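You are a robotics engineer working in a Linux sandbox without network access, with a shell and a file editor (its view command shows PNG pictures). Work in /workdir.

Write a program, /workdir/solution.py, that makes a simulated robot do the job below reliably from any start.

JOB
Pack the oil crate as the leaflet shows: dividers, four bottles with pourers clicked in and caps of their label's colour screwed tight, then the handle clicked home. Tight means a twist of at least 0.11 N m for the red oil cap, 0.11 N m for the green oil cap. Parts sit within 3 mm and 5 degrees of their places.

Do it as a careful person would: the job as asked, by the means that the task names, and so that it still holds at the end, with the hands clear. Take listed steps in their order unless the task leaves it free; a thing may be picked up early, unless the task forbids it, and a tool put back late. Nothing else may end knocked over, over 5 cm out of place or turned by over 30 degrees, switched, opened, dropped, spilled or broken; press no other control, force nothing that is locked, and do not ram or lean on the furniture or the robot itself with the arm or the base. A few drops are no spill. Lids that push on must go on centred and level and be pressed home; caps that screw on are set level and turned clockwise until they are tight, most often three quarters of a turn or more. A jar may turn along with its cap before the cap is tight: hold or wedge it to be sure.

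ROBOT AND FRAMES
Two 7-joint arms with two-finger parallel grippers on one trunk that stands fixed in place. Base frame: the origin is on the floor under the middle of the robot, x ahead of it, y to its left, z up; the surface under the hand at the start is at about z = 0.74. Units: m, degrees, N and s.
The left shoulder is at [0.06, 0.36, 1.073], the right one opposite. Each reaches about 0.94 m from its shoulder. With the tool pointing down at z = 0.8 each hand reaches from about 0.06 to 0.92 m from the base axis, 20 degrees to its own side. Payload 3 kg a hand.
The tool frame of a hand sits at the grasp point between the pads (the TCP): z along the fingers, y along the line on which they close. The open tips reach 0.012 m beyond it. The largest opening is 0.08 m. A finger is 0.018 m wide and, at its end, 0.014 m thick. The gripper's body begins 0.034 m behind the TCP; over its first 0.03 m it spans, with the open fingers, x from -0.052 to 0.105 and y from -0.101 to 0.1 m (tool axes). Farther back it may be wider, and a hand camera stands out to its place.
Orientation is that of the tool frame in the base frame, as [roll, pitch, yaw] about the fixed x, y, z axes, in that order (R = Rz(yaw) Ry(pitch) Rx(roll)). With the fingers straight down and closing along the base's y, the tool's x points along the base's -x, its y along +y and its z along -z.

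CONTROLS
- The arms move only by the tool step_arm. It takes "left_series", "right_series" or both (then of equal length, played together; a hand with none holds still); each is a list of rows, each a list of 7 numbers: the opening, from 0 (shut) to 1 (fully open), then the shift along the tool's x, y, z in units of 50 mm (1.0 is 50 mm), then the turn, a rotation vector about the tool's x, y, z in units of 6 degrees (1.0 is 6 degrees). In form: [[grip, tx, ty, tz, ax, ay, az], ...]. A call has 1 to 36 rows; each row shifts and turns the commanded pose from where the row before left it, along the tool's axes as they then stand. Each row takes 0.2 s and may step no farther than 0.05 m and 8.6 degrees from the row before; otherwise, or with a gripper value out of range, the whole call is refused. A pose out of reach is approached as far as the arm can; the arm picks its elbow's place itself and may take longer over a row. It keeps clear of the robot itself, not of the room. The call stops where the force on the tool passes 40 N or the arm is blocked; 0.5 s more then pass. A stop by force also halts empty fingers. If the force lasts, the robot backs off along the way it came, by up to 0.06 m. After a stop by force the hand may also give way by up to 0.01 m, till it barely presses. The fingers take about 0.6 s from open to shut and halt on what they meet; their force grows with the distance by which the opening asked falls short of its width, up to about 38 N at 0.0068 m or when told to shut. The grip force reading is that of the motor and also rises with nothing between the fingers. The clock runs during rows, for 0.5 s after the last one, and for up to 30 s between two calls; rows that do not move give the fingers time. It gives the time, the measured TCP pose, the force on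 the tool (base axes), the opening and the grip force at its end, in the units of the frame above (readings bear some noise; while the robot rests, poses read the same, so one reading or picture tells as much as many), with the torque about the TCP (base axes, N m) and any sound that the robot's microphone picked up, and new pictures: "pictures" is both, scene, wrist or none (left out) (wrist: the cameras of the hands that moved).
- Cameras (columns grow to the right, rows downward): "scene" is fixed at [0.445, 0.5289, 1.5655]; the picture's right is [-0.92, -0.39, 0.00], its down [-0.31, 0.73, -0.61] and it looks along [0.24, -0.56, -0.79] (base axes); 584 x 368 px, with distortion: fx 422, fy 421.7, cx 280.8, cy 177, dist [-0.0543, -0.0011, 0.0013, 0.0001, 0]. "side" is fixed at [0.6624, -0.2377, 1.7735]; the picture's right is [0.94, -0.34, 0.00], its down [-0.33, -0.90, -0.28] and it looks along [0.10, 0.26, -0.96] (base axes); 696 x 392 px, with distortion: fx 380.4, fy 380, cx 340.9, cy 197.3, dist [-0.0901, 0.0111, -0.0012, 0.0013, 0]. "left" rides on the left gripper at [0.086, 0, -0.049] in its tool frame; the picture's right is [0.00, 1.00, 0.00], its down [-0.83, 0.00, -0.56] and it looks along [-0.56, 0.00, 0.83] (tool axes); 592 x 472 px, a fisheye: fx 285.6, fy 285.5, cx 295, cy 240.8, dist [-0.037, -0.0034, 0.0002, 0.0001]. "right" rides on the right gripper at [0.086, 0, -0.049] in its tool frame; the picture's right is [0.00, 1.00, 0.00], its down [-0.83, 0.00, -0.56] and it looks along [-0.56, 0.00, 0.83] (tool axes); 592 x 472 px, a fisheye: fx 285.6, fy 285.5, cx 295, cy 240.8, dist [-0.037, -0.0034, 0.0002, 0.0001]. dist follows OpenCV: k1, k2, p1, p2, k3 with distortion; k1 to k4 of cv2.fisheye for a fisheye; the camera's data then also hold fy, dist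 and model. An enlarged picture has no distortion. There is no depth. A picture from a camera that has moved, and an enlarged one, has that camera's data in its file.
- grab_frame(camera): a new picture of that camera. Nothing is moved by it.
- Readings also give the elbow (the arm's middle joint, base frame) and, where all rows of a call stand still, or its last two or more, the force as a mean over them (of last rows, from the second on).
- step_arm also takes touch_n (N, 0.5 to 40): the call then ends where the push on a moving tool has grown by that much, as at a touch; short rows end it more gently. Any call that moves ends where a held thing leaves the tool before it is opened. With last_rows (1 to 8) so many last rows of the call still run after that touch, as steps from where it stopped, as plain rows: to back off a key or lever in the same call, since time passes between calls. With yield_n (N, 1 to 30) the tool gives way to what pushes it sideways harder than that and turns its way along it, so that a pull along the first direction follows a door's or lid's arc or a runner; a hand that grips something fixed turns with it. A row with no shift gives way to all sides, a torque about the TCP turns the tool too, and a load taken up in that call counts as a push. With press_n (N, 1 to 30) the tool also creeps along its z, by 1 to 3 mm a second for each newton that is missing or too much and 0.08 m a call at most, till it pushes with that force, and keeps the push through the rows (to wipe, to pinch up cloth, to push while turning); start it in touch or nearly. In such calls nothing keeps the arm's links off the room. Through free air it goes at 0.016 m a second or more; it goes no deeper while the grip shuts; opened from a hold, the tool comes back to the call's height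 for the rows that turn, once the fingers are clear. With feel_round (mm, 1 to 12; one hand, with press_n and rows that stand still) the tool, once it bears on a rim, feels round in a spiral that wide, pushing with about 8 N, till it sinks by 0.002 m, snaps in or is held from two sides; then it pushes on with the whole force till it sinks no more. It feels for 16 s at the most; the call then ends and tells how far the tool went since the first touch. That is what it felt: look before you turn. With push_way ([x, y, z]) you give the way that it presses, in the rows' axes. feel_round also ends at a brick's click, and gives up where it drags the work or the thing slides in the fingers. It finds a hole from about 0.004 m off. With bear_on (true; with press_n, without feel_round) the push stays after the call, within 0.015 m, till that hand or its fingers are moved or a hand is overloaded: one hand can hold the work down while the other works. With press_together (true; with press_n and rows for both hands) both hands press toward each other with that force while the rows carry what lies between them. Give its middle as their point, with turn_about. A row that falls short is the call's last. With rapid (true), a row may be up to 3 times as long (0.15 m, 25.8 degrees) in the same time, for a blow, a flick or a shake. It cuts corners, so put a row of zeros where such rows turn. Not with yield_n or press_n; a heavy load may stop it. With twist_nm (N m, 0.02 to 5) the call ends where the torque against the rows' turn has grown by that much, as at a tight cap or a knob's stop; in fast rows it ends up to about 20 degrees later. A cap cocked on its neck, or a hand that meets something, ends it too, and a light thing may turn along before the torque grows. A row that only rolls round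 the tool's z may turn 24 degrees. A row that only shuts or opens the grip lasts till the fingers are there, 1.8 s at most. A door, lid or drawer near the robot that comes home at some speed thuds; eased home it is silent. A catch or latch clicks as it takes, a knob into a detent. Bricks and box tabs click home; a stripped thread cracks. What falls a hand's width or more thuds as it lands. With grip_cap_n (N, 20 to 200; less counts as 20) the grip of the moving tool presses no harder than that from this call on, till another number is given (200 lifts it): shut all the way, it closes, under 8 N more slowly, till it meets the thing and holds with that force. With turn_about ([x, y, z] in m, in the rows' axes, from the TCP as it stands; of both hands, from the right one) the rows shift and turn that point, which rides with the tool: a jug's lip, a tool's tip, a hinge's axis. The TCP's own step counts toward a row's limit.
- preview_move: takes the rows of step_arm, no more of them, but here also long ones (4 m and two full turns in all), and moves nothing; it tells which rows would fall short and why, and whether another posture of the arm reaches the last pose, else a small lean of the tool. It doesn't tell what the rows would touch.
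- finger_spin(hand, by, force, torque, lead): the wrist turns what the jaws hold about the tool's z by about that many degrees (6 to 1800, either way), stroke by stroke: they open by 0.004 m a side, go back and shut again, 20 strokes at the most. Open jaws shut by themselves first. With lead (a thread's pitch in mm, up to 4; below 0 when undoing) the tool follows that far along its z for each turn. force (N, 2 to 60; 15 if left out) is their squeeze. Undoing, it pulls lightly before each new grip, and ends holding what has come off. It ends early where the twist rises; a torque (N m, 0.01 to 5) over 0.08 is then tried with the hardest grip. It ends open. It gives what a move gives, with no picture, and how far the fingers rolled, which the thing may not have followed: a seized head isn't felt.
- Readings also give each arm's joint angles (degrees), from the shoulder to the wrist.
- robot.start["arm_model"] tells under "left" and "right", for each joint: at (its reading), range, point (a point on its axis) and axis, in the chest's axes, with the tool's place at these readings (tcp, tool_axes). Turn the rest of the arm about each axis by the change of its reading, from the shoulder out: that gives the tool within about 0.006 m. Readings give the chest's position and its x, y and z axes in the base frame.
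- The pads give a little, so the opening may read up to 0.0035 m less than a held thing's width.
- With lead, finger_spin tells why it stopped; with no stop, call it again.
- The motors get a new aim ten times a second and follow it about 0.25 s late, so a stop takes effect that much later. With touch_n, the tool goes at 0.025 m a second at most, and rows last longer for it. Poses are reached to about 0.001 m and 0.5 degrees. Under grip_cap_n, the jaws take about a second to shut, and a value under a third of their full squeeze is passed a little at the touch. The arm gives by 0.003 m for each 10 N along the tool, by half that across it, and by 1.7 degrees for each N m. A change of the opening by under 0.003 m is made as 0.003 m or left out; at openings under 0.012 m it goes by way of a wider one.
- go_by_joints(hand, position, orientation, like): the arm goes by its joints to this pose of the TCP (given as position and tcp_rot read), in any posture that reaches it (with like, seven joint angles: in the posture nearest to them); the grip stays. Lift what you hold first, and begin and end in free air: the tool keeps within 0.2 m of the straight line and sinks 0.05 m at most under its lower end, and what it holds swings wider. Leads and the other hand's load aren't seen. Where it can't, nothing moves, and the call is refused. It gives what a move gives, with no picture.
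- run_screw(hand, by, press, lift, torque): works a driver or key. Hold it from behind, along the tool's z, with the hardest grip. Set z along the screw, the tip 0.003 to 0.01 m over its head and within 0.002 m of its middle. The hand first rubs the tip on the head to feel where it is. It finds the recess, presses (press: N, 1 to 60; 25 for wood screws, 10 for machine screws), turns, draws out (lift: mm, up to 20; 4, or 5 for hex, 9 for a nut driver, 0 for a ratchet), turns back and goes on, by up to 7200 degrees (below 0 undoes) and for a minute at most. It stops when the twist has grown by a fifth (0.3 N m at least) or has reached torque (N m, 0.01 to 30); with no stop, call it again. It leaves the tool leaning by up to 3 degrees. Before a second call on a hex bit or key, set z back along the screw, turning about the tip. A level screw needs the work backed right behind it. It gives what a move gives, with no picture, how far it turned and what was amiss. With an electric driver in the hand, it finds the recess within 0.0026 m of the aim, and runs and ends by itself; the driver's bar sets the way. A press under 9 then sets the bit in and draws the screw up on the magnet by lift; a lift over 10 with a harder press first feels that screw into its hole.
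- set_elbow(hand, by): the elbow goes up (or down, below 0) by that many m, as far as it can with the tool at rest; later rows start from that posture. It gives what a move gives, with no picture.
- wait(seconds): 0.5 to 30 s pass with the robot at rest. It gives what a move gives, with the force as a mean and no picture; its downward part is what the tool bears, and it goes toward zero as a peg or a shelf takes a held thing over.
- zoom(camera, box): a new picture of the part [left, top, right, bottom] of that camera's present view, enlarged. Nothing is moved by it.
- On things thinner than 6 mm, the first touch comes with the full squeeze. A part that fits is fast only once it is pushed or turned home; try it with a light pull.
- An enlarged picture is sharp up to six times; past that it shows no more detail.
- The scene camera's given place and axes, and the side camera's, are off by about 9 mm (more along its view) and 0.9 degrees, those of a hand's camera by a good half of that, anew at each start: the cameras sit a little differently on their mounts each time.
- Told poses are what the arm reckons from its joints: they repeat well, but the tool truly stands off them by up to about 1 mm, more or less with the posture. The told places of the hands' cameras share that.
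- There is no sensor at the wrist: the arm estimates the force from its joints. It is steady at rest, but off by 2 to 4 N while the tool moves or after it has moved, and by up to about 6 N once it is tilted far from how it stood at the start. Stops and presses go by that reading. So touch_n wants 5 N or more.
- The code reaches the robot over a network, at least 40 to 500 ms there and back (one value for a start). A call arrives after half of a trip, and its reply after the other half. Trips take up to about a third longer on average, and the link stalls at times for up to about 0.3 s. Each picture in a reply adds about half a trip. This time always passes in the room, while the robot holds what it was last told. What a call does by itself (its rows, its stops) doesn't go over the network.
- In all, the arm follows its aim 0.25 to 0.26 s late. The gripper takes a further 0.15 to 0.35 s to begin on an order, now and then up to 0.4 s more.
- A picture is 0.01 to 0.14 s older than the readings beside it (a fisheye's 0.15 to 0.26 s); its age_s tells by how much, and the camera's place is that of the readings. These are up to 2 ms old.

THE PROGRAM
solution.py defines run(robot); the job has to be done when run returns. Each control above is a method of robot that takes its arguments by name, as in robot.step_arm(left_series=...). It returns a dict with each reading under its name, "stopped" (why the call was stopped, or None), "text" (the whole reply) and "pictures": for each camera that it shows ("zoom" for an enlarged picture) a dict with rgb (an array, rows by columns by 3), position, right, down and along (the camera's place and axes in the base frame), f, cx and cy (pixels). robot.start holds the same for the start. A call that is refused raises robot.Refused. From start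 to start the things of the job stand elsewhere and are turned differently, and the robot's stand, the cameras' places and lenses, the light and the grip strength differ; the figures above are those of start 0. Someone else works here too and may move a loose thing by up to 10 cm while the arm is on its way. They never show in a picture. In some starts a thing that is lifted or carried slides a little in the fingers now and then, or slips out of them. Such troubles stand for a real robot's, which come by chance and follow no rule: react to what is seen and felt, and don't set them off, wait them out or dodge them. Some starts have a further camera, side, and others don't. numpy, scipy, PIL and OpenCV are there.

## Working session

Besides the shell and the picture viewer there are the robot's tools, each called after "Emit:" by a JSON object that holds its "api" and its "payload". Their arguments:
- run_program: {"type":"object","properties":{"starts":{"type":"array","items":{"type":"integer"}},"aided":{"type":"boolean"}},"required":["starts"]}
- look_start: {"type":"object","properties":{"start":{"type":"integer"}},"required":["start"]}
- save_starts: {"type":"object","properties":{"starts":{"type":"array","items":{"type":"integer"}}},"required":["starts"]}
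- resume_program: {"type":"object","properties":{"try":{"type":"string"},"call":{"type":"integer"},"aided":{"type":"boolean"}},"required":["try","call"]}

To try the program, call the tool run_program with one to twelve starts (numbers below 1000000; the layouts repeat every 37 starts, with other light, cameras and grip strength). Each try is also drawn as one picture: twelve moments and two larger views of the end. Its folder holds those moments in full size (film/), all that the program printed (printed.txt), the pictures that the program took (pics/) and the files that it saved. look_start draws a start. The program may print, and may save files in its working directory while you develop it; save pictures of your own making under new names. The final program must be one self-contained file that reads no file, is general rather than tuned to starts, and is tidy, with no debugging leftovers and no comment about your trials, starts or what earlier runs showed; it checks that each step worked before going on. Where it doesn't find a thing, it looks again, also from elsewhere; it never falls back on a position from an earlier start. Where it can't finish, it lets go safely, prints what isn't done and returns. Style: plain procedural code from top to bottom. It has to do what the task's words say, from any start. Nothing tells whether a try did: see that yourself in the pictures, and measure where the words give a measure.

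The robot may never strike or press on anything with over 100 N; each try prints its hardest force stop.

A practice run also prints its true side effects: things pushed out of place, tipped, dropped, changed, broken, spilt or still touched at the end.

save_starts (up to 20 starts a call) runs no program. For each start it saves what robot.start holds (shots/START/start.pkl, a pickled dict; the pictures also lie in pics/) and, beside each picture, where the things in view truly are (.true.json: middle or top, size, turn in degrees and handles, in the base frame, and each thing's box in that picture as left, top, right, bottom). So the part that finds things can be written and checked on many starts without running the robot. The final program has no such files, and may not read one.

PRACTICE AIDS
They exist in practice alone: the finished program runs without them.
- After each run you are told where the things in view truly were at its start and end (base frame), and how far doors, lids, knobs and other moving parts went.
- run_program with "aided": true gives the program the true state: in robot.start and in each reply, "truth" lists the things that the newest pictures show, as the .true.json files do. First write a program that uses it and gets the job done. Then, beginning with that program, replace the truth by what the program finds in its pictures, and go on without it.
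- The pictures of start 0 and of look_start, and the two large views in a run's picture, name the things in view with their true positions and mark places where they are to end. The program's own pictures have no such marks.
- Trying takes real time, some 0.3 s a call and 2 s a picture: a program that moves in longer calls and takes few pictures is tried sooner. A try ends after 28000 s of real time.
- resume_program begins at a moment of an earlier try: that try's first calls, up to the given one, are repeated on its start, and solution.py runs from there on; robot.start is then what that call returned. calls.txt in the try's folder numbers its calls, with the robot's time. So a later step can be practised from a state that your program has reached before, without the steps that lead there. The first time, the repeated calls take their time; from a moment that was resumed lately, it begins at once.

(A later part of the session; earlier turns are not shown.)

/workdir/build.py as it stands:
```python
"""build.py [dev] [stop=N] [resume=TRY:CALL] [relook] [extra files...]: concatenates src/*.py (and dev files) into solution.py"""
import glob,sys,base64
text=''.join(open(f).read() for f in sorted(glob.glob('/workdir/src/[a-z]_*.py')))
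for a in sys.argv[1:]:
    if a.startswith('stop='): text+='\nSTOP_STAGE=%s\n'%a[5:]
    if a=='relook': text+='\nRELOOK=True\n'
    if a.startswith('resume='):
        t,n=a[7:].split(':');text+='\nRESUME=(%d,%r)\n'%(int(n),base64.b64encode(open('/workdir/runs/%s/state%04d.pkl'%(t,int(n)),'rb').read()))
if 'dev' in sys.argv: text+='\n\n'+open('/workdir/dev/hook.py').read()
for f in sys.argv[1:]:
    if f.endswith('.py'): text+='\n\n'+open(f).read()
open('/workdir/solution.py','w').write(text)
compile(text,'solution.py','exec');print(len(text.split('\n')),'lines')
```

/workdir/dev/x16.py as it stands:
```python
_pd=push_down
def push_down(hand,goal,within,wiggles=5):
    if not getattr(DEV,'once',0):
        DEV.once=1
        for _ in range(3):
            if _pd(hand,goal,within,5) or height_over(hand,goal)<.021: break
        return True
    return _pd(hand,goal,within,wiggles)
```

Emit:
{"api": "run_program", "payload": {"starts": [196,197,198,199,200,201,202,203,204,205,206,207], "aided": false}}

```text
start 196: the program ran to its end; ended at 1200 s after 507 calls; force stops 0; side effects: none; picture: runs/073_start196/film.png
truly, at the start (base frame, m): oil gift crate middle [0.793, -0.088, 0.773], turned -161.0 degrees; slotted divider middle [0.845, 0.185, 0.773], turned -90.0 degrees; slotted divider middle [0.89, 0.185, 0.773], turned -90.0 degrees; sesame oil bottle middle [0.789, 0.281, 0.809], turned -48.0 degrees; sesame oil bottle middle [0.686, -0.313, 0.809], turned 178.0 degrees; perilla oil bottle middle [0.801, 0.195, 0.809], turned -172.0 degrees; perilla oil bottle middle [0.757, -0.25, 0.809], turned 73.0 degrees; oil pourer middle [0.623, 0.328, 0.751], turned -127.0 degrees; red oil cap middle [0.644, 0.102, 0.76], turned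 -130.0 degrees; oil pourer middle [0.689, -0.257, 0.756], turned -31.0 degrees; red oil cap middle [0.661, -0.065, 0.755], turned 128.0 degrees; oil pourer middle [0.651, 0.193, 0.756], turned -132.0 degrees; green oil cap middle [0.67, 0.27, 0.76], turned -90.0 degrees; oil pourer middle [0.742, -0.331, 0.756], turned 147.0 degrees; green oil cap middle [0.652, -0.416, 0.76], turned -92.0 degrees; crate handle middle [0.865, -0.339, 0.825], turned -92.0 degrees
truly, at the end (base frame, m): oil gift crate middle [0.681, -0.022, 0.773], turned 169.0 degrees; slotted divider middle [0.681, -0.022, 0.776], turned -11.0 degrees; slotted divider middle [0.681, -0.022, 0.776], turned -102.0 degrees; sesame oil bottle middle [0.659, 0.009, 0.812], turned -10.0 degrees; sesame oil bottle middle [0.713, -0.002, 0.812], turned 168.0 degrees; perilla oil bottle middle [0.702, -0.053, 0.812], turned 171.0 degrees; perilla oil bottle middle [0.65, -0.043, 0.812], turned 169.0 degrees; red oil cap middle [0.713, -0.002, 0.879], turned -81.0 degrees; oil pourer middle [0.702, -0.053, 0.879], turned -26.0 degrees; red oil cap middle [0.659, 0.009, 0.879], turned 118.0 degrees; oil pourer middle [0.659, 0.009, 0.879], turned 170.0 degrees; green oil cap middle [0.702, -0.053, 0.879], turned -84.0 degrees; oil pourer middle [0.65, -0.043, 0.879], turned 164.0 degrees; green oil cap middle [0.65, -0.043, 0.879], turned -89.0 degrees; crate handle middle [0.681, -0.022, 0.856], turned 168.0 degrees
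Trouble: the green cap won't go in.
The crate is packed.

start 197: the program ran to its end; ended at 1105 s after 420 calls; force stops 0; side effects: none; picture: runs/073_start197/film.png
truly, at the start (base frame, m): oil gift crate middle [0.705, -0.019, 0.773], turned -17.0 degrees; slotted divider middle [0.846, 0.23, 0.773], turned -90.0 degrees; slotted divider middle [0.891, 0.23, 0.773], turned -90.0 degrees; sesame oil bottle middle [0.752, 0.303, 0.809], turned -10.0 degrees; sesame oil bottle middle [0.764, -0.316, 0.809], turned -89.0 degrees; perilla oil bottle middle [0.772, 0.167, 0.809], turned 98.0 degrees; perilla oil bottle middle [0.79, -0.179, 0.809], turned -108.0 degrees; oil pourer middle [0.674, 0.286, 0.756], turned -72.0 degrees; red oil cap middle [0.598, 0.136, 0.755], turned -1.0 degrees; oil pourer middle [0.683, -0.238, 0.756], turned -140.0 degrees; red oil cap middle [0.662, -0.183, 0.76], turned -89.0 degrees; oil pourer middle [0.646, 0.231, 0.756], turned -39.0 degrees; green oil cap middle [0.603, 0.297, 0.755], turned -22.0 degrees; oil pourer middle [0.777, -0.241, 0.756], turned 86.0 degrees; green oil cap middle [0.692, -0.36, 0.76], turned -121.0 degrees; crate handle middle [0.873, -0.265, 0.825], turned -89.0 degrees
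truly, at the end (base frame, m): oil gift crate middle [0.715, -0.018, 0.773], turned -17.0 degrees; slotted divider middle [0.716, -0.018, 0.776], turned -17.0 degrees; slotted divider middle [0.716, -0.018, 0.776], turned -107.0 degrees; sesame oil bottle middle [0.733, -0.052, 0.812], turned -17.0 degrees; sesame oil bottle middle [0.683, -0.036, 0.812], turned -17.0 degrees; perilla oil bottle middle [0.698, 0.015, 0.812], turned 163.0 degrees; perilla oil bottle middle [0.748, 0.0, 0.812], turned 164.0 degrees; oil pourer middle [0.698, 0.015, 0.879], turned -75.0 degrees; red oil cap middle [0.733, -0.052, 0.879], turned -32.0 degrees; oil pourer middle [0.748, 0.0, 0.879], turned -146.0 degrees; red oil cap middle [0.683, -0.036, 0.879], turned -63.0 degrees; oil pourer middle [0.683, -0.036, 0.879], turned -89.0 degrees; green oil cap middle [0.698, 0.015, 0.879], turned -26.0 degrees; oil pourer middle [0.733, -0.052, 0.879], turned 112.0 degrees; green oil cap middle [0.748, 0.0, 0.879], turned -92.0 degrees; crate handle middle [0.715, -0.018, 0.856], turned -17.0 degrees
The crate is packed.

start 198: the program ran to its end; ended at 970 s after 369 calls; force stops 0; side effects: none; picture: runs/073_start198/film.png
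truly, at the start (base frame, m): oil gift crate middle [0.69, -0.073, 0.773], turned -176.0 degrees; slotted divider middle [0.695, 0.185, 0.773], turned -90.0 degrees; slotted divider middle [0.74, 0.185, 0.773], turned -90.0 degrees; sesame oil bottle middle [0.645, 0.273, 0.809], turned -104.0 degrees; sesame oil bottle middle [0.61, -0.382, 0.809], turned -89.0 degrees; perilla oil bottle middle [0.594, 0.113, 0.809], turned 59.0 degrees; perilla oil bottle middle [0.619, -0.315, 0.809], turned -109.0 degrees; oil pourer middle [0.55, 0.213, 0.756], turned -90.0 degrees; red oil cap middle [0.496, 0.192, 0.76], turned 135.0 degrees; oil pourer middle [0.539, -0.362, 0.756], turned -89.0 degrees; red oil cap middle [0.518, -0.147, 0.755], turned 117.0 degrees; oil pourer middle [0.457, 0.123, 0.751], turned -130.0 degrees; green oil cap middle [0.54, 0.269, 0.76], turned -150.0 degrees; oil pourer middle [0.538, -0.306, 0.756], turned -89.0 degrees; green oil cap middle [0.491, -0.312, 0.76], turned 83.0 degrees; crate handle middle [0.719, -0.33, 0.825], turned -89.0 degrees
truly, at the end (base frame, m): oil gift crate middle [0.629, -0.058, 0.773], turned -178.0 degrees; slotted divider middle [0.629, -0.058, 0.776], turned 2.0 degrees; slotted divider middle [0.629, -0.058, 0.776], turned -88.0 degrees; sesame oil bottle middle [0.601, -0.033, 0.812], turned -178.0 degrees; sesame oil bottle middle [0.655, -0.031, 0.812], turned 2.0 degrees; perilla oil bottle middle [0.603, -0.086, 0.812], turned 1.0 degrees; perilla oil bottle middle [0.655, -0.083, 0.812], turned 2.0 degrees; oil pourer middle [0.655, -0.083, 0.879], turned -88.0 degrees; red oil cap middle [0.601, -0.033, 0.879], turned -176.0 degrees; oil pourer middle [0.601, -0.033, 0.879], turned -85.0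 degrees; red oil cap middle [0.655, -0.031, 0.879], turned 89.0 degrees; oil pourer middle [0.655, -0.031, 0.879], turned -85.0 degrees; green oil cap middle [0.603, -0.086, 0.879], turned 166.0 degrees; oil pourer middle [0.603, -0.086, 0.879], turned -72.0 degrees; green oil cap middle [0.655, -0.083, 0.879], turned 129.0 degrees; crate handle middle [0.629, -0.058, 0.856], turned -178.0 degrees
Trouble: the crate isn't where it was.
The crate is packed.

start 199: the program ran to its end; ended at 1053 s after 381 calls; force stops 0; side effects: none; picture: runs/073_start199/film.png
truly, at the start (base frame, m): oil gift crate middle [0.795, -0.03, 0.773], turned -10.0 degrees; slotted divider middle [0.799, 0.255, 0.773], turned -91.0 degrees; slotted divider middle [0.844, 0.254, 0.773], turned -91.0 degrees; sesame oil bottle middle [0.734, 0.323, 0.809], turned -163.0 degrees; sesame oil bottle middle [0.707, -0.329, 0.809], turned -15.0 degrees; perilla oil bottle middle [0.73, 0.218, 0.809], turned 89.0 degrees; perilla oil bottle middle [0.651, -0.192, 0.809], turned -18.0 degrees; oil pourer middle [0.566, 0.087, 0.751], turned -111.0 degrees; red oil cap middle [0.646, 0.224, 0.76], turned -137.0 degrees; oil pourer middle [0.62, -0.296, 0.756], turned -86.0 degrees; red oil cap middle [0.61, -0.128, 0.755], turned 60.0 degrees; oil pourer middle [0.552, 0.129, 0.751], turned -7.0 degrees; green oil cap middle [0.658, 0.281, 0.76], turned -163.0 degrees; oil pourer middle [0.711, -0.198, 0.756], turned 43.0 degrees; green oil cap middle [0.62, -0.36, 0.76], turned -90.0 degrees; crate handle middle [0.83, -0.275, 0.825], turned -90.0 degrees
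truly, at the end (base frame, m): oil gift crate middle [0.691, -0.007, 0.773], turned -8.0 degrees; slotted divider middle [0.691, -0.008, 0.776], turned -8.0 degrees; slotted divider middle [0.691, -0.007, 0.776], turned -98.0 degrees; sesame oil bottle middle [0.712, -0.038, 0.812], turned 172.0 degrees; sesame oil bottle middle [0.661, -0.03, 0.812], turned -8.0 degrees; perilla oil bottle middle [0.669, 0.024, 0.812], turned -8.0 degrees; perilla oil bottle middle [0.721, 0.015, 0.812], turned -8.0 degrees; oil pourer middle [0.721, 0.015, 0.879], turned -32.0 degrees; red oil cap middle [0.661, -0.03, 0.879], turned -129.0 degrees; oil pourer middle [0.712, -0.038, 0.879], turned -79.0 degrees; red oil cap middle [0.712, -0.038, 0.879], turned 6.0 degrees; oil pourer middle [0.669, 0.024, 0.879], turned 33.0 degrees; green oil cap middle [0.669, 0.024, 0.879], turned -157.0 degrees; oil pourer middle [0.661, -0.03, 0.879], turned 21.0 degrees; green oil cap middle [0.721, 0.015, 0.879], turned -82.0 degrees; crate handle middle [0.691, -0.007, 0.856], turned 172.0 degrees
The crate is packed.

start 200: the program ran to its end; ended at 1067 s after 377 calls; force stops 0; side effects: none; picture: runs/073_start200/film.png
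truly, at the start (base frame, m): oil gift crate middle [0.682, -0.103, 0.773], turned 75.0 degrees; slotted divider middle [0.695, 0.185, 0.773], turned -90.0 degrees; slotted divider middle [0.74, 0.185, 0.773], turned -90.0 degrees; sesame oil bottle middle [0.581, 0.256, 0.809], turned 105.0 degrees; sesame oil bottle middle [0.621, -0.373, 0.809], turned 116.0 degrees; perilla oil bottle middle [0.62, 0.153, 0.809], turned -22.0 degrees; perilla oil bottle middle [0.647, -0.274, 0.809], turned -48.0 degrees; oil pourer middle [0.604, 0.329, 0.751], turned 23.0 degrees; red oil cap middle [0.492, 0.154, 0.76], turned 48.0 degrees; oil pourer middle [0.531, -0.332, 0.756], turned -148.0 degrees; red oil cap middle [0.523, -0.258, 0.76], turned -96.0 degrees; oil pourer middle [0.556, 0.131, 0.756], turned -48.0 degrees; green oil cap middle [0.452, 0.223, 0.755], turned 18.0 degrees; oil pourer middle [0.51, -0.13, 0.751], turned -173.0 degrees; green oil cap middle [0.49, -0.38, 0.76], turned -63.0 degrees; crate handle middle [0.723, -0.365, 0.825], turned -96.0 degrees
truly, at the end (base frame, m): oil gift crate middle [0.651, -0.069, 0.773], turned 73.0 degrees; slotted divider middle [0.651, -0.069, 0.776], turned -107.0 degrees; slotted divider middle [0.651, -0.069, 0.776], turned -17.0 degrees; sesame oil bottle middle [0.618, -0.086, 0.812], turned 74.0 degrees; sesame oil bottle middle [0.634, -0.036, 0.812], turned -107.0 degrees; perilla oil bottle middle [0.684, -0.051, 0.812], turned -107.0 degrees; perilla oil bottle middle [0.668, -0.103, 0.812], turned 73.0 degrees; oil pourer middle [0.618, -0.086, 0.879], turned 34.0 degrees; red oil cap middle [0.634, -0.036, 0.879], turned 75.0 degrees; oil pourer middle [0.668, -0.103, 0.879], turned -149.0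 degrees; red oil cap middle [0.618, -0.086, 0.879], turned -98.0 degrees; oil pourer middle [0.634, -0.036, 0.879], turned -51.0 degrees; green oil cap middle [0.668, -0.103, 0.879], turned -43.0 degrees; oil pourer middle [0.684, -0.051, 0.879], turned -171.0 degrees; green oil cap middle [0.684, -0.051, 0.879], turned -65.0 degrees; crate handle middle [0.651, -0.069, 0.856], turned -107.0 degrees
The crate is packed.

start 201: the program ran to its end; ended at 1025 s after 405 calls; force stops 0; side effects: none; picture: runs/073_start201/film.png
truly, at the start (base frame, m): oil gift crate middle [0.792, -0.115, 0.773], turned -22.0 degrees; slotted divider middle [0.785, 0.15, 0.773], turned -88.0 degrees; slotted divider middle [0.83, 0.151, 0.773], turned -88.0 degrees; sesame oil bottle middle [0.709, 0.197, 0.809], turned -88.0 degrees; sesame oil bottle middle [0.651, -0.346, 0.809], turned 94.0 degrees; perilla oil bottle middle [0.737, 0.074, 0.809], turned -65.0 degrees; perilla oil bottle middle [0.759, -0.4, 0.809], turned -118.0 degrees; oil pourer middle [0.567, -0.012, 0.751], turned 78.0 degrees; red oil cap middle [0.651, 0.06, 0.76], turned -146.0 degrees; oil pourer middle [0.65, -0.403, 0.756], turned -90.0 degrees; red oil cap middle [0.71, -0.323, 0.76], turned 25.0 degrees; oil pourer middle [0.626, 0.146, 0.756], turned -13.0 degrees; green oil cap middle [0.621, 0.218, 0.76], turned 57.0 degrees; oil pourer middle [0.624, -0.23, 0.751], turned 47.0 degrees; green oil cap middle [0.612, -0.522, 0.755], turned 46.0 degrees; crate handle middle [0.83, -0.375, 0.825], turned -90.0 degrees
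truly, at the end (base frame, m): oil gift crate middle [0.617, -0.121, 0.773], turned 6.0 degrees; slotted divider middle [0.617, -0.121, 0.776], turned -174.0 degrees; slotted divider middle [0.617, -0.121, 0.776], turned -84.0 degrees; sesame oil bottle middle [0.592, -0.15, 0.812], turned -174.0 degrees; sesame oil bottle middle [0.647, -0.144, 0.812], turned -173.0 degrees; perilla oil bottle middle [0.64, -0.092, 0.812], turned 6.0 degrees; perilla oil bottle middle [0.586, -0.097, 0.812], turned 6.0 degrees; oil pourer middle [0.64, -0.092, 0.879], turned -171.0 degrees; red oil cap middle [0.647, -0.144, 0.879], turned -155.0 degrees; oil pourer middle [0.647, -0.144, 0.879], turned -84.0 degrees; red oil cap middle [0.592, -0.15, 0.879], turned 45.0 degrees; oil pourer middle [0.586, -0.097, 0.879], turned -11.0 degrees; green oil cap middle [0.586, -0.097, 0.879], turned -13.0 degrees; oil pourer middle [0.592, -0.15, 0.879], turned 37.0 degrees; green oil cap middle [0.64, -0.092, 0.879], turned 8.0 degrees; crate handle middle [0.617, -0.121, 0.856], turned -173.0 degrees
Trouble: the crate isn't where it was.
The crate is packed.

start 202: the program ran to its end; ended at 1204 s after 439 calls; force stops 0; side effects: none; picture: runs/073_start202/film.png
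truly, at the start (base frame, m): oil gift crate middle [0.735, -0.164, 0.773], turned -103.0 degrees; slotted divider middle [0.795, 0.085, 0.773], turned -90.0 degrees; slotted divider middle [0.84, 0.085, 0.773], turned -90.0 degrees; sesame oil bottle middle [0.746, 0.146, 0.809], turned -69.0 degrees; sesame oil bottle middle [0.72, -0.475, 0.809], turned -90.0 degrees; perilla oil bottle middle [0.743, 0.035, 0.809], turned -39.0 degrees; perilla oil bottle middle [0.752, -0.4, 0.809], turned -104.0 degrees; oil pourer middle [0.56, 0.222, 0.751], turned 28.0 degrees; red oil cap middle [0.658, 0.014, 0.76], turned -167.0 degrees; oil pourer middle [0.616, -0.444, 0.756], turned -152.0 degrees; red oil cap middle [0.633, -0.334, 0.76], turned 142.0 degrees; oil pourer middle [0.597, 0.043, 0.756], turned 63.0 degrees; green oil cap middle [0.659, 0.117, 0.76], turned 65.0 degrees; oil pourer middle [0.624, -0.206, 0.751], turned -75.0 degrees; green oil cap middle [0.657, -0.523, 0.76], turned 103.0 degrees; crate handle middle [0.83, -0.425, 0.825], turned -90.0 degrees
truly, at the end (base frame, m): oil gift crate middle [0.616, -0.123, 0.773], turned -102.0 degrees; slotted divider middle [0.616, -0.123, 0.776], turned -102.0 degrees; slotted divider middle [0.617, -0.123, 0.776], turned -12.0 degrees; sesame oil bottle middle [0.585, -0.143, 0.812], turned -102.0 degrees; sesame oil bottle middle [0.596, -0.092, 0.812], turned -101.0 degrees; perilla oil bottle middle [0.649, -0.103, 0.812], turned -102.0 degrees; perilla oil bottle middle [0.637, -0.154, 0.812], turned -99.0 degrees; oil pourer middle [0.649, -0.103, 0.879], turned 31.0 degrees; red oil cap middle [0.585, -0.143, 0.879], turned 153.0 degrees; oil pourer middle [0.637, -0.154, 0.879], turned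 -117.0 degrees; red oil cap middle [0.596, -0.092, 0.879], turned -175.0 degrees; oil pourer middle [0.585, -0.143, 0.879], turned 68.0 degrees; green oil cap middle [0.649, -0.103, 0.879], turned 69.0 degrees; oil pourer middle [0.596, -0.092, 0.879], turned -72.0 degrees; green oil cap middle [0.637, -0.154, 0.879], turned 143.0 degrees; crate handle middle [0.616, -0.123, 0.856], turned -102.0 degrees
The crate is packed.

start 203: the program ran to its end; ended at 994 s after 405 calls; force stops 0; side effects: none; picture: runs/073_start203/film.png
truly, at the start (base frame, m): oil gift crate middle [0.759, -0.036, 0.773], turned 44.0 degrees; slotted divider middle [0.795, 0.235, 0.773], turned -90.0 degrees; slotted divider middle [0.84, 0.235, 0.773], turned -90.0 degrees; sesame oil bottle middle [0.681, 0.312, 0.809], turned -173.0 degrees; sesame oil bottle middle [0.721, -0.336, 0.809], turned -92.0 degrees; perilla oil bottle middle [0.735, 0.151, 0.809], turned -48.0 degrees; perilla oil bottle middle [0.706, -0.267, 0.809], turned -175.0 degrees; oil pourer middle [0.623, 0.4, 0.75], turned 12.0 degrees; red oil cap middle [0.62, 0.15, 0.76], turned -90.0 degrees; oil pourer middle [0.67, -0.337, 0.756], turned 6.0 degrees; red oil cap middle [0.626, -0.086, 0.755], turned 147.0 degrees; oil pourer middle [0.554, 0.185, 0.751], turned 127.0 degrees; green oil cap middle [0.604, 0.297, 0.76], turned -143.0 degrees; oil pourer middle [0.631, -0.211, 0.756], turned -168.0 degrees; green oil cap middle [0.685, -0.392, 0.76], turned 54.0 degrees; crate handle middle [0.832, -0.289, 0.825], turned -92.0 degrees
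truly, at the end (base frame, m): oil gift crate middle [0.698, 0.004, 0.773], turned 46.0 degrees; slotted divider middle [0.698, 0.004, 0.776], turned -134.0 degrees; slotted divider middle [0.699, 0.004, 0.776], turned -44.0 degrees; sesame oil bottle middle [0.698, 0.042, 0.812], turned -134.0 degrees; sesame oil bottle middle [0.661, 0.004, 0.812], turned -133.0 degrees; perilla oil bottle middle [0.698, -0.034, 0.812], turned -134.0 degrees; perilla oil bottle middle [0.736, 0.005, 0.812], turned -134.0 degrees; oil pourer middle [0.661, 0.004, 0.879], turned -134.0 degrees; red oil cap middle [0.698, 0.042, 0.879], turned -88.0 degrees; oil pourer middle [0.698, -0.034, 0.879], turned 6.0 degrees; red oil cap middle [0.661, 0.004, 0.879], turned -144.0 degrees; oil pourer middle [0.698, 0.042, 0.879], turned 58.0 degrees; green oil cap middle [0.698, -0.034, 0.879], turned 146.0 degrees; oil pourer middle [0.736, 0.005, 0.879], turned -167.0 degrees; green oil cap middle [0.736, 0.005, 0.879], turned 171.0 degrees; crate handle middle [0.698, 0.004, 0.856], turned -134.0 degrees
The crate is packed.

start 204: the program ran to its end; ended at 989 s after 375 calls; force stops 0; side effects: none; picture: runs/073_start204/film.png
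truly, at the start (base frame, m): oil gift crate middle [0.662, 0.016, 0.773], turned -96.0 degrees; slotted divider middle [0.695, 0.285, 0.773], turned -90.0 degrees; slotted divider middle [0.74, 0.285, 0.773], turned -90.0 degrees; sesame oil bottle middle [0.62, 0.335, 0.809], turned -90.0 degrees; sesame oil bottle middle [0.598, -0.287, 0.809], turned -92.0 degrees; perilla oil bottle middle [0.637, 0.267, 0.809], turned 165.0 degrees; perilla oil bottle middle [0.528, -0.154, 0.809], turned 34.0 degrees; oil pourer middle [0.574, 0.431, 0.751], turned -163.0 degrees; red oil cap middle [0.451, 0.175, 0.755], turned -39.0 degrees; oil pourer middle [0.529, -0.262, 0.756], turned -92.0 degrees; red oil cap middle [0.525, -0.015, 0.755], turned -82.0 degrees; oil pourer middle [0.456, 0.245, 0.751], turned -18.0 degrees; green oil cap middle [0.541, 0.317, 0.76], turned 43.0 degrees; oil pourer middle [0.524, -0.216, 0.756], turned 108.0 degrees; green oil cap middle [0.531, -0.318, 0.76], turned 52.0 degrees; crate handle middle [0.71, -0.24, 0.825], turned -92.0 degrees
truly, at the end (base frame, m): oil gift crate middle [0.663, 0.01, 0.773], turned -92.0 degrees; slotted divider middle [0.662, 0.011, 0.776], turned -92.0 degrees; slotted divider middle [0.663, 0.01, 0.776], turned -2.0 degrees; sesame oil bottle middle [0.637, 0.037, 0.812], turned -92.0 degrees; sesame oil bottle middle [0.635, -0.016, 0.812], turned -91.0 degrees; perilla oil bottle middle [0.691, 0.036, 0.812], turned 88.0 degrees; perilla oil bottle middle [0.688, -0.018, 0.812], turned 88.0 degrees; oil pourer middle [0.635, -0.016, 0.879], turned -166.0 degrees; red oil cap middle [0.637, 0.037, 0.879], turned -89.0 degrees; oil pourer middle [0.688, -0.018, 0.879], turned -79.0 degrees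; red oil cap middle [0.635, -0.016, 0.879], turned -109.0 degrees; oil pourer middle [0.691, 0.036, 0.879], turned -63.0 degrees; green oil cap middle [0.691, 0.036, 0.879], turned 43.0 degrees; oil pourer middle [0.637, 0.037, 0.879], turned 104.0 degrees; green oil cap middle [0.688, -0.018, 0.879], turned 110.0 degrees; crate handle middle [0.663, 0.01, 0.856], turned -92.0 degrees
The crate is packed.

start 205: the program ran to its end; ended at 1044 s after 393 calls; force stops 0; side effects: none; picture: runs/073_start205/film.png
truly, at the start (base frame, m): oil gift crate middle [0.611, 0.033, 0.773], turned -73.0 degrees; slotted divider middle [0.745, 0.285, 0.773], turned -90.0 degrees; slotted divider middle [0.79, 0.285, 0.773], turned -90.0 degrees; sesame oil bottle middle [0.668, 0.378, 0.809], turned -88.0 degrees; sesame oil bottle middle [0.592, -0.256, 0.809], turned 147.0 degrees; perilla oil bottle middle [0.676, 0.26, 0.809], turned 145.0 degrees; perilla oil bottle middle [0.662, -0.129, 0.809], turned -98.0 degrees; oil pourer middle [0.6, 0.313, 0.756], turned -90.0 degrees; red oil cap middle [0.582, 0.179, 0.76], turned -50.0 degrees; oil pourer middle [0.677, -0.224, 0.756], turned -104.0 degrees; red oil cap middle [0.57, -0.14, 0.76], turned -90.0 degrees; oil pourer middle [0.544, 0.25, 0.756], turned -147.0 degrees; green oil cap middle [0.503, 0.326, 0.755], turned 65.0 degrees; oil pourer middle [0.578, -0.198, 0.756], turned 103.0 degrees; green oil cap middle [0.665, -0.332, 0.76], turned -120.0 degrees; crate handle middle [0.78, -0.225, 0.825], turned -90.0 degrees
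truly, at the end (base frame, m): oil gift crate middle [0.616, 0.029, 0.773], turned -73.0 degrees; slotted divider middle [0.616, 0.029, 0.776], turned -73.0 degrees; slotted divider middle [0.616, 0.029, 0.776], turned -163.0 degrees; sesame oil bottle middle [0.584, 0.046, 0.812], turned -73.0 degrees; sesame oil bottle middle [0.599, -0.003, 0.812], turned 107.0 degrees; perilla oil bottle middle [0.65, 0.013, 0.812], turned 108.0 degrees; perilla oil bottle middle [0.634, 0.062, 0.812], turned -73.0 degrees; oil pourer middle [0.584, 0.046, 0.879], turned -87.0 degrees; red oil cap middle [0.599, -0.003, 0.879], turned -73.0 degrees; oil pourer middle [0.65, 0.013, 0.879], turned -52.0 degrees; red oil cap middle [0.584, 0.046, 0.879], turned -88.0 degrees; oil pourer middle [0.634, 0.062, 0.879], turned -174.0 degrees; green oil cap middle [0.634, 0.062, 0.879], turned 37.0 degrees; oil pourer middle [0.599, -0.003, 0.879], turned 104.0 degrees; green oil cap middle [0.65, 0.013, 0.879], turned -56.0 degrees; crate handle middle [0.616, 0.029, 0.856], turned -72.0 degrees
Trouble: the green cap isn't where it was.
The crate is packed.

start 206: the program ran to its end; ended at 1014 s after 402 calls; force stops 0; side effects: none; picture: runs/073_start206/film.png
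truly, at the start (base frame, m): oil gift crate middle [0.668, 0.047, 0.773], turned -12.0 degrees; slotted divider middle [0.795, 0.285, 0.773], turned -90.0 degrees; slotted divider middle [0.84, 0.285, 0.773], turned -90.0 degrees; sesame oil bottle middle [0.725, 0.376, 0.809], turned -142.0 degrees; sesame oil bottle middle [0.654, -0.257, 0.809], turned 175.0 degrees; perilla oil bottle middle [0.729, 0.267, 0.809], turned 149.0 degrees; perilla oil bottle middle [0.713, -0.129, 0.809], turned -5.0 degrees; oil pourer middle [0.591, 0.35, 0.756], turned -25.0 degrees; red oil cap middle [0.661, 0.247, 0.76], turned 93.0 degrees; oil pourer middle [0.652, -0.16, 0.756], turned 75.0 degrees; red oil cap middle [0.749, -0.206, 0.76], turned -47.0 degrees; oil pourer middle [0.553, 0.288, 0.751], turned -21.0 degrees; green oil cap middle [0.554, 0.414, 0.755], turned 50.0 degrees; oil pourer middle [0.612, -0.142, 0.756], turned 9.0 degrees; green oil cap middle [0.62, -0.31, 0.76], turned -90.0 degrees; crate handle middle [0.83, -0.225, 0.825], turned -90.0 degrees
truly, at the end (base frame, m): oil gift crate middle [0.671, 0.047, 0.773], turned -10.0 degrees; slotted divider middle [0.671, 0.047, 0.776], turned -10.0 degrees; slotted divider middle [0.671, 0.047, 0.776], turned -100.0 degrees; sesame oil bottle middle [0.64, 0.025, 0.812], turned 171.0 degrees; sesame oil bottle middle [0.692, 0.016, 0.812], turned 169.0 degrees; perilla oil bottle middle [0.702, 0.069, 0.812], turned 172.0 degrees; perilla oil bottle middle [0.65, 0.079, 0.812], turned -10.0 degrees; oil pourer middle [0.64, 0.025, 0.879], turned -19.0 degrees; red oil cap middle [0.692, 0.016, 0.879], turned 97.0 degrees; oil pourer middle [0.65, 0.079, 0.879], turned 50.0 degrees; red oil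 cap middle [0.64, 0.025, 0.879], turned -12.0 degrees; oil pourer middle [0.702, 0.069, 0.879], turned -58.0 degrees; green oil cap middle [0.65, 0.079, 0.879], turned 39.0 degrees; oil pourer middle [0.692, 0.016, 0.879], turned -18.0 degrees; green oil cap middle [0.702, 0.069, 0.879], turned -83.0 degrees; crate handle middle [0.671, 0.047, 0.856], turned -10.0 degrees
Trouble: the green bottle slipped out of the left hand.
Trouble: the red bottle slipped out of the right hand.
The crate is packed.

start 207: the program ran to its end; ended at 1015 s after 384 calls; force stops 0; side effects: none; picture: runs/073_start207/film.png
truly, at the start (base frame, m): oil gift crate middle [0.726, -0.12, 0.773], turned -121.0 degrees; slotted divider middle [0.795, 0.135, 0.773], turned -90.0 degrees; slotted divider middle [0.84, 0.135, 0.773], turned -90.0 degrees; sesame oil bottle middle [0.708, 0.208, 0.809], turned 132.0 degrees; sesame oil bottle middle [0.691, -0.435, 0.809], turned -117.0 degrees; perilla oil bottle middle [0.728, 0.094, 0.809], turned -33.0 degrees; perilla oil bottle middle [0.712, -0.347, 0.809], turned 147.0 degrees; oil pourer middle [0.553, 0.206, 0.751], turned -157.0 degrees; red oil cap middle [0.6, 0.048, 0.76], turned -130.0 degrees; oil pourer middle [0.612, -0.383, 0.756], turned -89.0 degrees; red oil cap middle [0.62, -0.29, 0.76], turned -90.0 degrees; oil pourer middle [0.556, 0.13, 0.751], turned -136.0 degrees; green oil cap middle [0.639, 0.199, 0.76], turned -9.0 degrees; oil pourer middle [0.65, -0.347, 0.756], turned -90.0 degrees; green oil cap middle [0.554, -0.273, 0.755], turned 12.0 degrees; crate handle middle [0.83, -0.375, 0.825], turned -90.0 degrees
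truly, at the end (base frame, m): oil gift crate middle [0.637, -0.097, 0.773], turned -137.0 degrees; slotted divider middle [0.637, -0.097, 0.776], turned -137.0 degrees; slotted divider middle [0.637, -0.097, 0.776], turned -48.0 degrees; sesame oil bottle middle [0.6, -0.094, 0.812], turned 42.0 degrees; sesame oil bottle middle [0.639, -0.059, 0.812], turned -137.0 degrees; perilla oil bottle middle [0.674, -0.099, 0.812], turned -137.0 degrees; perilla oil bottle middle [0.636, -0.134, 0.812], turned -136.0 degrees; oil pourer middle [0.6, -0.094, 0.879], turned -115.0 degrees; red oil cap middle [0.639, -0.059, 0.879], turned -133.0 degrees; oil pourer middle [0.636, -0.134, 0.879], turned -61.0 degrees; red oil cap middle [0.6, -0.094, 0.879], turned -102.0 degrees; oil pourer middle [0.674, -0.099, 0.879], turned -138.0 degrees; green oil cap middle [0.636, -0.134, 0.879], turned -46.0 degrees; oil pourer middle [0.639, -0.059, 0.879], turned -91.0 degrees; green oil cap middle [0.674, -0.099, 0.879], turned 10.0 degrees; crate handle middle [0.637, -0.097, 0.856], turned -138.0 degrees
The crate is packed.
```

View /workdir/runs/073_start206/film.png

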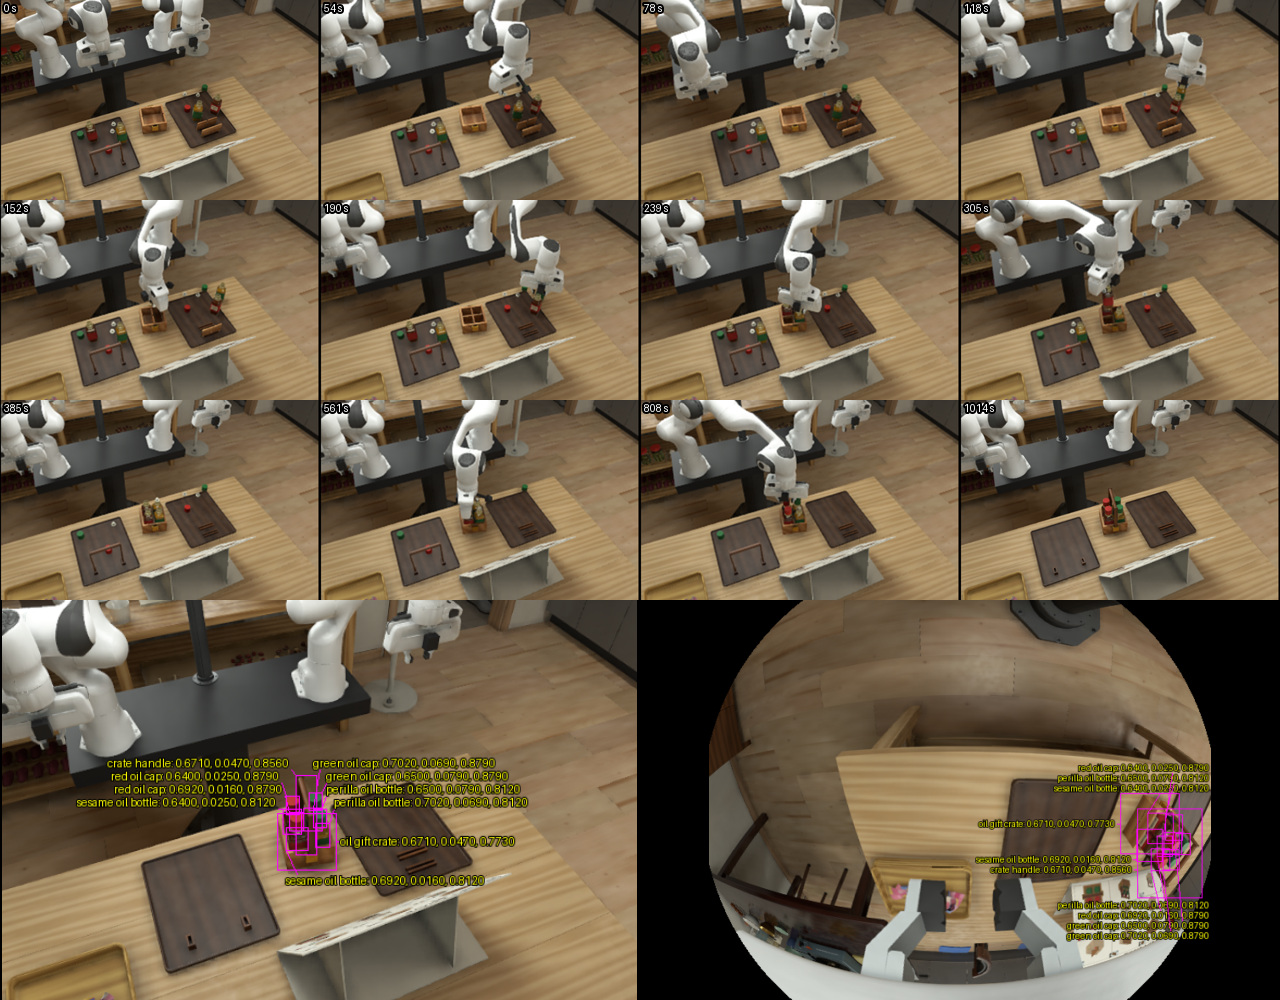

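```bash
cd /workdir && cp -r src src_v11 && cp solution.py /workdir/dev/solution_run073.py && ls runs/073_start206 runs/073_start206/film && cat runs/073_start206/printed.txt && head -c 1500 runs/073_start206/calls.txt
```

```text
runs/073_start206:
calls.txt
film
film.png
pics
printed.txt
solution.py

runs/073_start206/film:
00_0s.png
01_54s.png
02_78s.png
03_118s.png
04_152s.png
05_190s.png
06_239s.png
07_305s.png
08_385s.png
09_561s.png
10_808s.png
11_1014s.png
Trouble: the green bottle slipped out of the left hand.
Trouble: the red bottle slipped out of the right hand.
The crate is packed.
1 1.3 s step_arm
2 2.1 s step_arm
3 5.0 s step_arm
4 8.6 s step_arm
5 10.7 s step_arm
6 14.6 s step_arm
7 18.5 s step_arm
8 54.1 s step_arm
9 54.2 s preview_move
10 59.4 s step_arm
11 60.4 s step_arm
12 62.6 s step_arm
13 64.4 s step_arm
14 65.4 s step_arm
15 66.6 s step_arm
16 67.9 s step_arm
17 69.0 s step_arm
18 69.8 s step_arm
19 74.0 s step_arm
20 77.5 s step_arm
21 79.6 s step_arm
22 83.3 s step_arm
23 87.2 s step_arm
24 97.1 s step_arm
25 99.9 s go_by_joints
26 100.0 s preview_move
27 105.3 s step_arm
28 106.3 s step_arm
29 108.5 s step_arm
30 110.2 s step_arm
31 111.2 s step_arm
32 115.1 s step_arm
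33 115.3 s zoom
34 116.4 s step_arm
35 117.9 s step_arm
36 119.4 s step_arm
37 120.5 s step_arm
38 121.5 s step_arm
39 124.9 s step_arm
40 125.9 s step_arm
41 127.9 s step_arm
42 129.1 s step_arm
43 130.1 s step_arm
44 133.7 s step_arm
45 135.4 s step_arm
46 136.4 s step_arm
47 137.2 s step_arm
48 138.0 s step_arm
49 138.8 s step_arm
50 140.2 s step_arm
51 141.3 s step_arm
52 142.3 s step_arm
53 145.3 s step_arm
54 146.3 s step_arm
55 147.5 s step_arm
56 148.4 s step_arm
57 151.9 s step_arm
58 156.8 s step_arm
59 157.8 s step_arm
60 158.6 s step_arm
61 159.3 s step_arm
62 161.3 s step_arm
63 162.5 s step_arm
64 163.6 s step_arm
65 166.8 s step_arm
66 168.6 s step_arm
67 169.7 s step_arm
68 170.5 s step_arm
69 172.1 s step_arm
70 173.2 s step_arm
71 174.0 s step_arm
72 177.7 s step_arm
73 179.1 s step_arm
74 180.3 s step_arm
75 181.3 s step_arm
76 184.7 s step_arm
77 189.4 s
```

```bash
cd /workdir && python build.py dev stop=2 resume=070_start193:51 dev/x16.py && sed -n 1,60p runs/070_start193/log.txt | cut -c1-220
```

```text
2605 lines
7 19s STOCK missing [] [('divider', [0.841, 0.135, 0.778], 179)]
7 19s STATE stage 0 cpu 41
7 19s TAKE left crate [0.639, -0.114, 0.798] yaw -70 lean 0 -> table [0.569, -0.084, 0.798] yaw -70 lean 0 cost 0.0
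9 56s     r go_by_joints {'hand': 'right', 'position': [0.45, -0.45, 1.08], 'orientation': [180, 0, 180], 'like': [0, -25, 0, 144, 0, 62, 0]} [0.4504, -0.45, 1.0799] [-179.9, -0.1, -180.0] F [-0.1, -1.9, 0.1] w 0.08 []
10 61s   locate crate True q 0.82 n 327 moved [-0.2  0.2 -0.6] err [-0.4  0.9 -0.6] yaw 0.5 tilt 0.0/0
12 65s     l  {'touch_n': 8} [0.6393, -0.1137, 0.7976] [180.0, 0.1, 109.7] F [0.6, 0.1, -0.5] w 0.0246 []
13 66s   width 0.009 J l [29.6, 57.3, 13.8, 72.1, -14.7, 52.3, -24.2]
16 71s     l  {'touch_n': 6} [0.5698, -0.0845, 0.7977] [-179.9, 0.1, 109.7] F [0.7, -0.1, -2.5] w 0.009 ['stopped in row 6 (left hand): TOUCH']
19 74s   locate crate True q 0.85 n 376 moved [ 0.2 -0.3 -0.5] err [-1.   0.4 -0.5] yaw -0.3 tilt 0.0/0
19 74s STATE stage 0 cpu 41
19 74s TAKE left divider [0.795, 0.135, 0.792] yaw -90 lean 0 -> seat [0.631, -0.092, 0.794] yaw -70 lean 0 cost 0.9
20 79s   locate divider True q 0.90 n 148 moved [-0.4 -0.1  0.1] err [-0.4  0.3  0.1] yaw -0.1 tilt 0.1/0
23 83s     l  {'touch_n': 8} [0.7944, 0.1349, 0.7918] [179.9, -0.1, 89.9] F [-1.1, -0.9, 0.4] w 0.023 []
24 84s   width 0.0048 J l [8.4, 62.8, 13.9, 62.6, -15.0, 56.1, -66.7]
26 89s   locate crate True q 0.83 n 372 moved [ 0.2 -0.2 -1.5] err [-0.8  0.2 -2. ] yaw 0.3 tilt 0.0/0
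27 91s   locate crate True q 0.84 n 357 moved [ 0.  -0.   0.9] err [-0.8  0.1 -1.1] yaw -0.3 tilt 0.0/0
29 94s     l  {'touch_n': 8} [0.6306, -0.0921, 0.8558] [179.9, 0.0, 109.6] F [-0.7, -0.4, -0.5] w 0.0048 []
32 100s     l  {'touch_n': 6} [0.6316, -0.0922, 0.7952] [179.9, -0.1, 109.6] F [0.5, -1.3, 0.1] w 0.0048 ['stopped in row 15 (left hand): TOUCH']
32 100s   EASE divider True h 1.5 J l [27.9, 53.7, 13.7, 79.4, -14.9, 48.7, -24.3] wiggles []
36 107s   locate crate True q 0.84 n 348 moved [0.2 0.  0.2] err [-0.6  0.2 -0.9] yaw -0.3 tilt 0.0/0
36 107s   locate divider True q 0.70 n 231 moved [0.3 0.2 0.1] err [-0.3  0.3 -0.8] yaw -0.3 tilt 0.0/0
36 107s   HOME divider True [0.3 0.2 0. ] ([0.632, -0.092], -70.0)
36 107s STATE stage 1 cpu 42
37 107s TAKE left red bottle [0.717, 0.201, 0.866] yaw -53 lean 0 -> table [0.687, 0.211, 0.866] yaw -60 lean 0 cost 0.0
38 112s   locate red bottle True q 0.82 n 145 moved [-0.7  0.4  0. ] err [-0.9  0.9  0.1] yaw 1.3 tilt 0.0/0
42 117s     l  {'touch_n': 8} [0.7164, 0.2007, 0.8663] [179.9, -0.1, 127.3] F [0.5, -1.6, -0.4] w 0.0416 []
43 118s   width 0.0262 J l [5.1, 36.6, 9.8, 97.5, -8.3, 46.5, -34.0]
46 122s   grip red bottle True q 0.71 n 288 change [-0.2 -0.1 -0. ] [0.5 0.3 0.7] err [-0.5  1.1  0.6] yaw 0.3 tilt 0.7/1
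48 124s     l  {'touch_n': 6} [0.6867, 0.2107, 0.8665] [179.6, 0.4, 120.5] F [0.7, 0.0, -1.8] w 0.0262 ['stopped in row 4 (left hand): TOUCH']
51 128s   locate red bottle True q 0.84 n 142 moved [ 0.6 -0.3  0. ] err [-0.6  1.2  0.1] yaw 1.7 tilt 0.0/0
51 128s STATE stage 1 cpu 43
51 128s TAKE left divider [0.839, 0.163, 0.797] yaw -90 lean 3 -> seat [0.658, -0.082, 0.794] yaw -160 lean 0 cost 3.6
52 131s   locate divider True q 0.80 n 131 moved [-1.   3.1 -0. ] err [-0.5  3.6  4.7] yaw 0.2 tilt 179.4/180
55 135s     l  {'touch_n': 8} [0.8374, 0.167, 0.7966] [177.4, -0.2, 90.3] F [0.6, 0.0, 0.4] w 0.023 []
56 137s   width 0.0042 J l [7.9, 71.0, 13.2, 46.8, -15.1, 61.1, -70.6]
58 142s   locate crate True q 0.82 n 329 moved [ 0.1 -0.  -0. ] err [-0.6  0.1 -0.9] yaw -0.3 tilt 0.0/0
59 144s   locate crate True q 0.83 n 327 moved [-0.   0.1 -0.7] err [-0.6  0.3 -1.6] yaw -0.3 tilt 0.0/0
63 149s     l  {'touch_n': 8} [0.6581, -0.0825, 0.857] [179.7, 0.1, 19.7] F [1.1, 0.1, 2.8] w 0.0042 []
68 163s     l  {'touch_n': 6} [0.6594, -0.0821, 0.8346] [179.8, 0.1, 19.6] F [0.8, 0.7, -0.8] w 0.0045 ['stopped in row 6 (left hand): TOUCH']
71 171s     l  {'touch_n': 6} [0.657, -0.0825, 0.8319] [-179.9, -0.1, 19.7] F [1.3, 0.3, 1.4] w 0.0045 ['stopped in row 3 (left hand): TOUCH']
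74 178s     l  {'touch_n': 6} [0.6582, -0.0821, 0.8297] [-179.9, -0.5, 19.6] F [1.2, 0.1, 0.9] w 0.0045 ['stopped in row 3 (left hand): TOUCH']
77 186s     l  {'touch_n': 6} [0.6579, -0.0826, 0.8273] [-179.9, 0.1, 19.9] F [-0.9, 1.9, 1.0] w 0.0045 ['stopped in row 2 (left hand): TOUCH']
80 193s     l  {'touch_n': 6} [0.6586, -0.0812, 0.8253] [-180.0, -0.4, 19.6] F [1.1, 0.3, 1.5] w 0.0045 ['stopped in row 3 (left hand): TOUCH']
83 201s     l  {'touch_n': 6} [0.6582, -0.0827, 0.8228] [179.8, 0.2, 19.6] F [0.1, 0.4, 1.1] w 0.0045 ['stopped in row 2 (left hand): TOUCH']
85 207s   EASE divider False h 26.6 J l [18.4, 56.4, 25.7, 74.3, -26.6, 55.0, -111.0] wiggles ['0.8511>2.4', '0.8471>1.6', '0.8339>1.4', '0.8314>1.3', '0.8285>1.0', '0.8271>1.7', '0.8249>1.8', '0.8233>3.3']
87 210s TRUTH divider left off by [-9. -4. 12.] tilt 155
87 210s   locate crate True q 0.84 n 306 moved [-5.8 -1.6  0.6] err [-0.3  0.6 -1. ] yaw 0.2 tilt 0.0/0
89 213s     l  {'touch_n': 8} [0.6533, -0.0835, 0.8562] [179.8, -0.2, 20.3] F [1.3, -0.7, -0.3] w 0.0045 []
92 218s     l  {'touch_n': 6} [0.6537, -0.083, 0.8185] [179.9, 0.2, 20.2] F [1.5, -0.8, -0.9] w 0.0045 ['stopped in row 9 (left hand): TOUCH']
95 225s     l  {'touch_n': 6} [0.6541, -0.0835, 0.8163] [-180.0, -0.6, 20.2] F [0.3, 0.2, 0.7] w 0.0045 ['stopped in row 2 (left hand): TOUCH']
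97 232s   EASE divider False h 21.8 J l [18.8, 56.2, 25.4, 75.2, -26.6, 54.5, -109.9] wiggles ['0.8184>1.6', '0.8161>0.3']
101 239s   locate crate True q 0.81 n 298 moved [-5.7 -1.5  0.2] err [-1.   0.1 -0.8] yaw -0.4 tilt 0.0/0
101 239s   locate divider True q 0.43 n 150 moved [-0.5  0.1 -0.9] err [-0.5  0.2 -1.7] yaw 89.1 tilt 180.0/0
101 239s   HOME divider True [-0.5  0.1  0. ] ([0.621, -0.095], -69.0)
101 239s STATE stage 2 cpu 45
101 239s TAKE left red bottle [0.687, 0.21, 0.866] yaw -59 lean 0 -> seat [0.585, -0.079, 0.868] yaw -69 lean 0 cost 0.0
102 243s   locate red bottle True q 0.83 n 145 moved [-0.1 -0.2  0. ] err [-0.7  1.1  0.1] yaw 1.5 tilt 0.0/0
104 246s     l  {'touch_n': 8} [0.6879, 0.2097, 0.8661] [-179.9, 0.0, 120.6] F [0.7, -0.2, 0.3] w 0.0426 []
105 248s   width 0.0262 J l [5.5, 32.0, 8.6, 105.4, -6.5, 43.2, -41.8]
107 252s   locate crate True q 0.86 n 250 moved [ 0.2  0.7 -0.5] err [-0.8  0.8 -1.3] yaw -0.4 tilt 0.0/0
```

Emit:
{"api": "resume_program", "payload": {"try": "070_start193", "call": 51, "aided": true}}

```text
start 193: the program ran to its end; ended at 279 s after 69 calls; force stops 0; side effects: none; picture: runs/074_start193/film.png
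truly, at the start (base frame, m): oil gift crate middle [0.701, -0.122, 0.773], turned -71.0 degrees; slotted divider middle [0.795, 0.135, 0.773], turned -90.0 degrees; slotted divider middle [0.84, 0.135, 0.773], turned -90.0 degrees; sesame oil bottle middle [0.717, 0.2, 0.809], turned -54.0 degrees; sesame oil bottle middle [0.648, -0.39, 0.809], turned 106.0 degrees; perilla oil bottle middle [0.726, 0.059, 0.809], turned -177.0 degrees; perilla oil bottle middle [0.723, -0.295, 0.809], turned -114.0 degrees; oil pourer middle [0.626, 0.166, 0.756], turned -36.0 degrees; red oil cap middle [0.554, 0.045, 0.755], turned 115.0 degrees; oil pourer middle [0.719, -0.358, 0.756], turned -13.0 degrees; red oil cap middle [0.625, -0.276, 0.76], turned -87.0 degrees; oil pourer middle [0.622, 0.103, 0.756], turned 28.0 degrees; green oil cap middle [0.729, 0.281, 0.755], turned 23.0 degrees; oil pourer middle [0.662, -0.321, 0.756], turned -57.0 degrees; green oil cap middle [0.56, -0.521, 0.755], turned 32.0 degrees; crate handle middle [0.83, -0.375, 0.825], turned -90.0 degrees
truly, at the end (base frame, m): oil gift crate middle [0.627, -0.095, 0.773], turned -70.0 degrees; slotted divider middle [0.627, -0.095, 0.776], turned -70.0 degrees; slotted divider middle [0.627, -0.094, 0.776], turned -160.0 degrees; sesame oil bottle middle [0.688, 0.209, 0.809], turned -61.0 degrees; sesame oil bottle middle [0.648, -0.39, 0.809], turned 106.0 degrees; perilla oil bottle middle [0.726, 0.059, 0.809], turned -177.0 degrees; perilla oil bottle middle [0.723, -0.295, 0.809], turned -114.0 degrees; oil pourer middle [0.626, 0.166, 0.756], turned -36.0 degrees; red oil cap middle [0.554, 0.045, 0.755], turned 115.0 degrees; oil pourer middle [0.719, -0.358, 0.756], turned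 -13.0 degrees; red oil cap middle [0.625, -0.276, 0.76], turned -87.0 degrees; oil pourer middle [0.622, 0.103, 0.756], turned 28.0 degrees; green oil cap middle [0.729, 0.281, 0.755], turned 23.0 degrees; oil pourer middle [0.662, -0.321, 0.756], turned -57.0 degrees; green oil cap middle [0.56, -0.521, 0.755], turned 32.0 degrees; crate handle middle [0.83, -0.375, 0.825], turned -90.0 degrees
VERDICT 16 13
```

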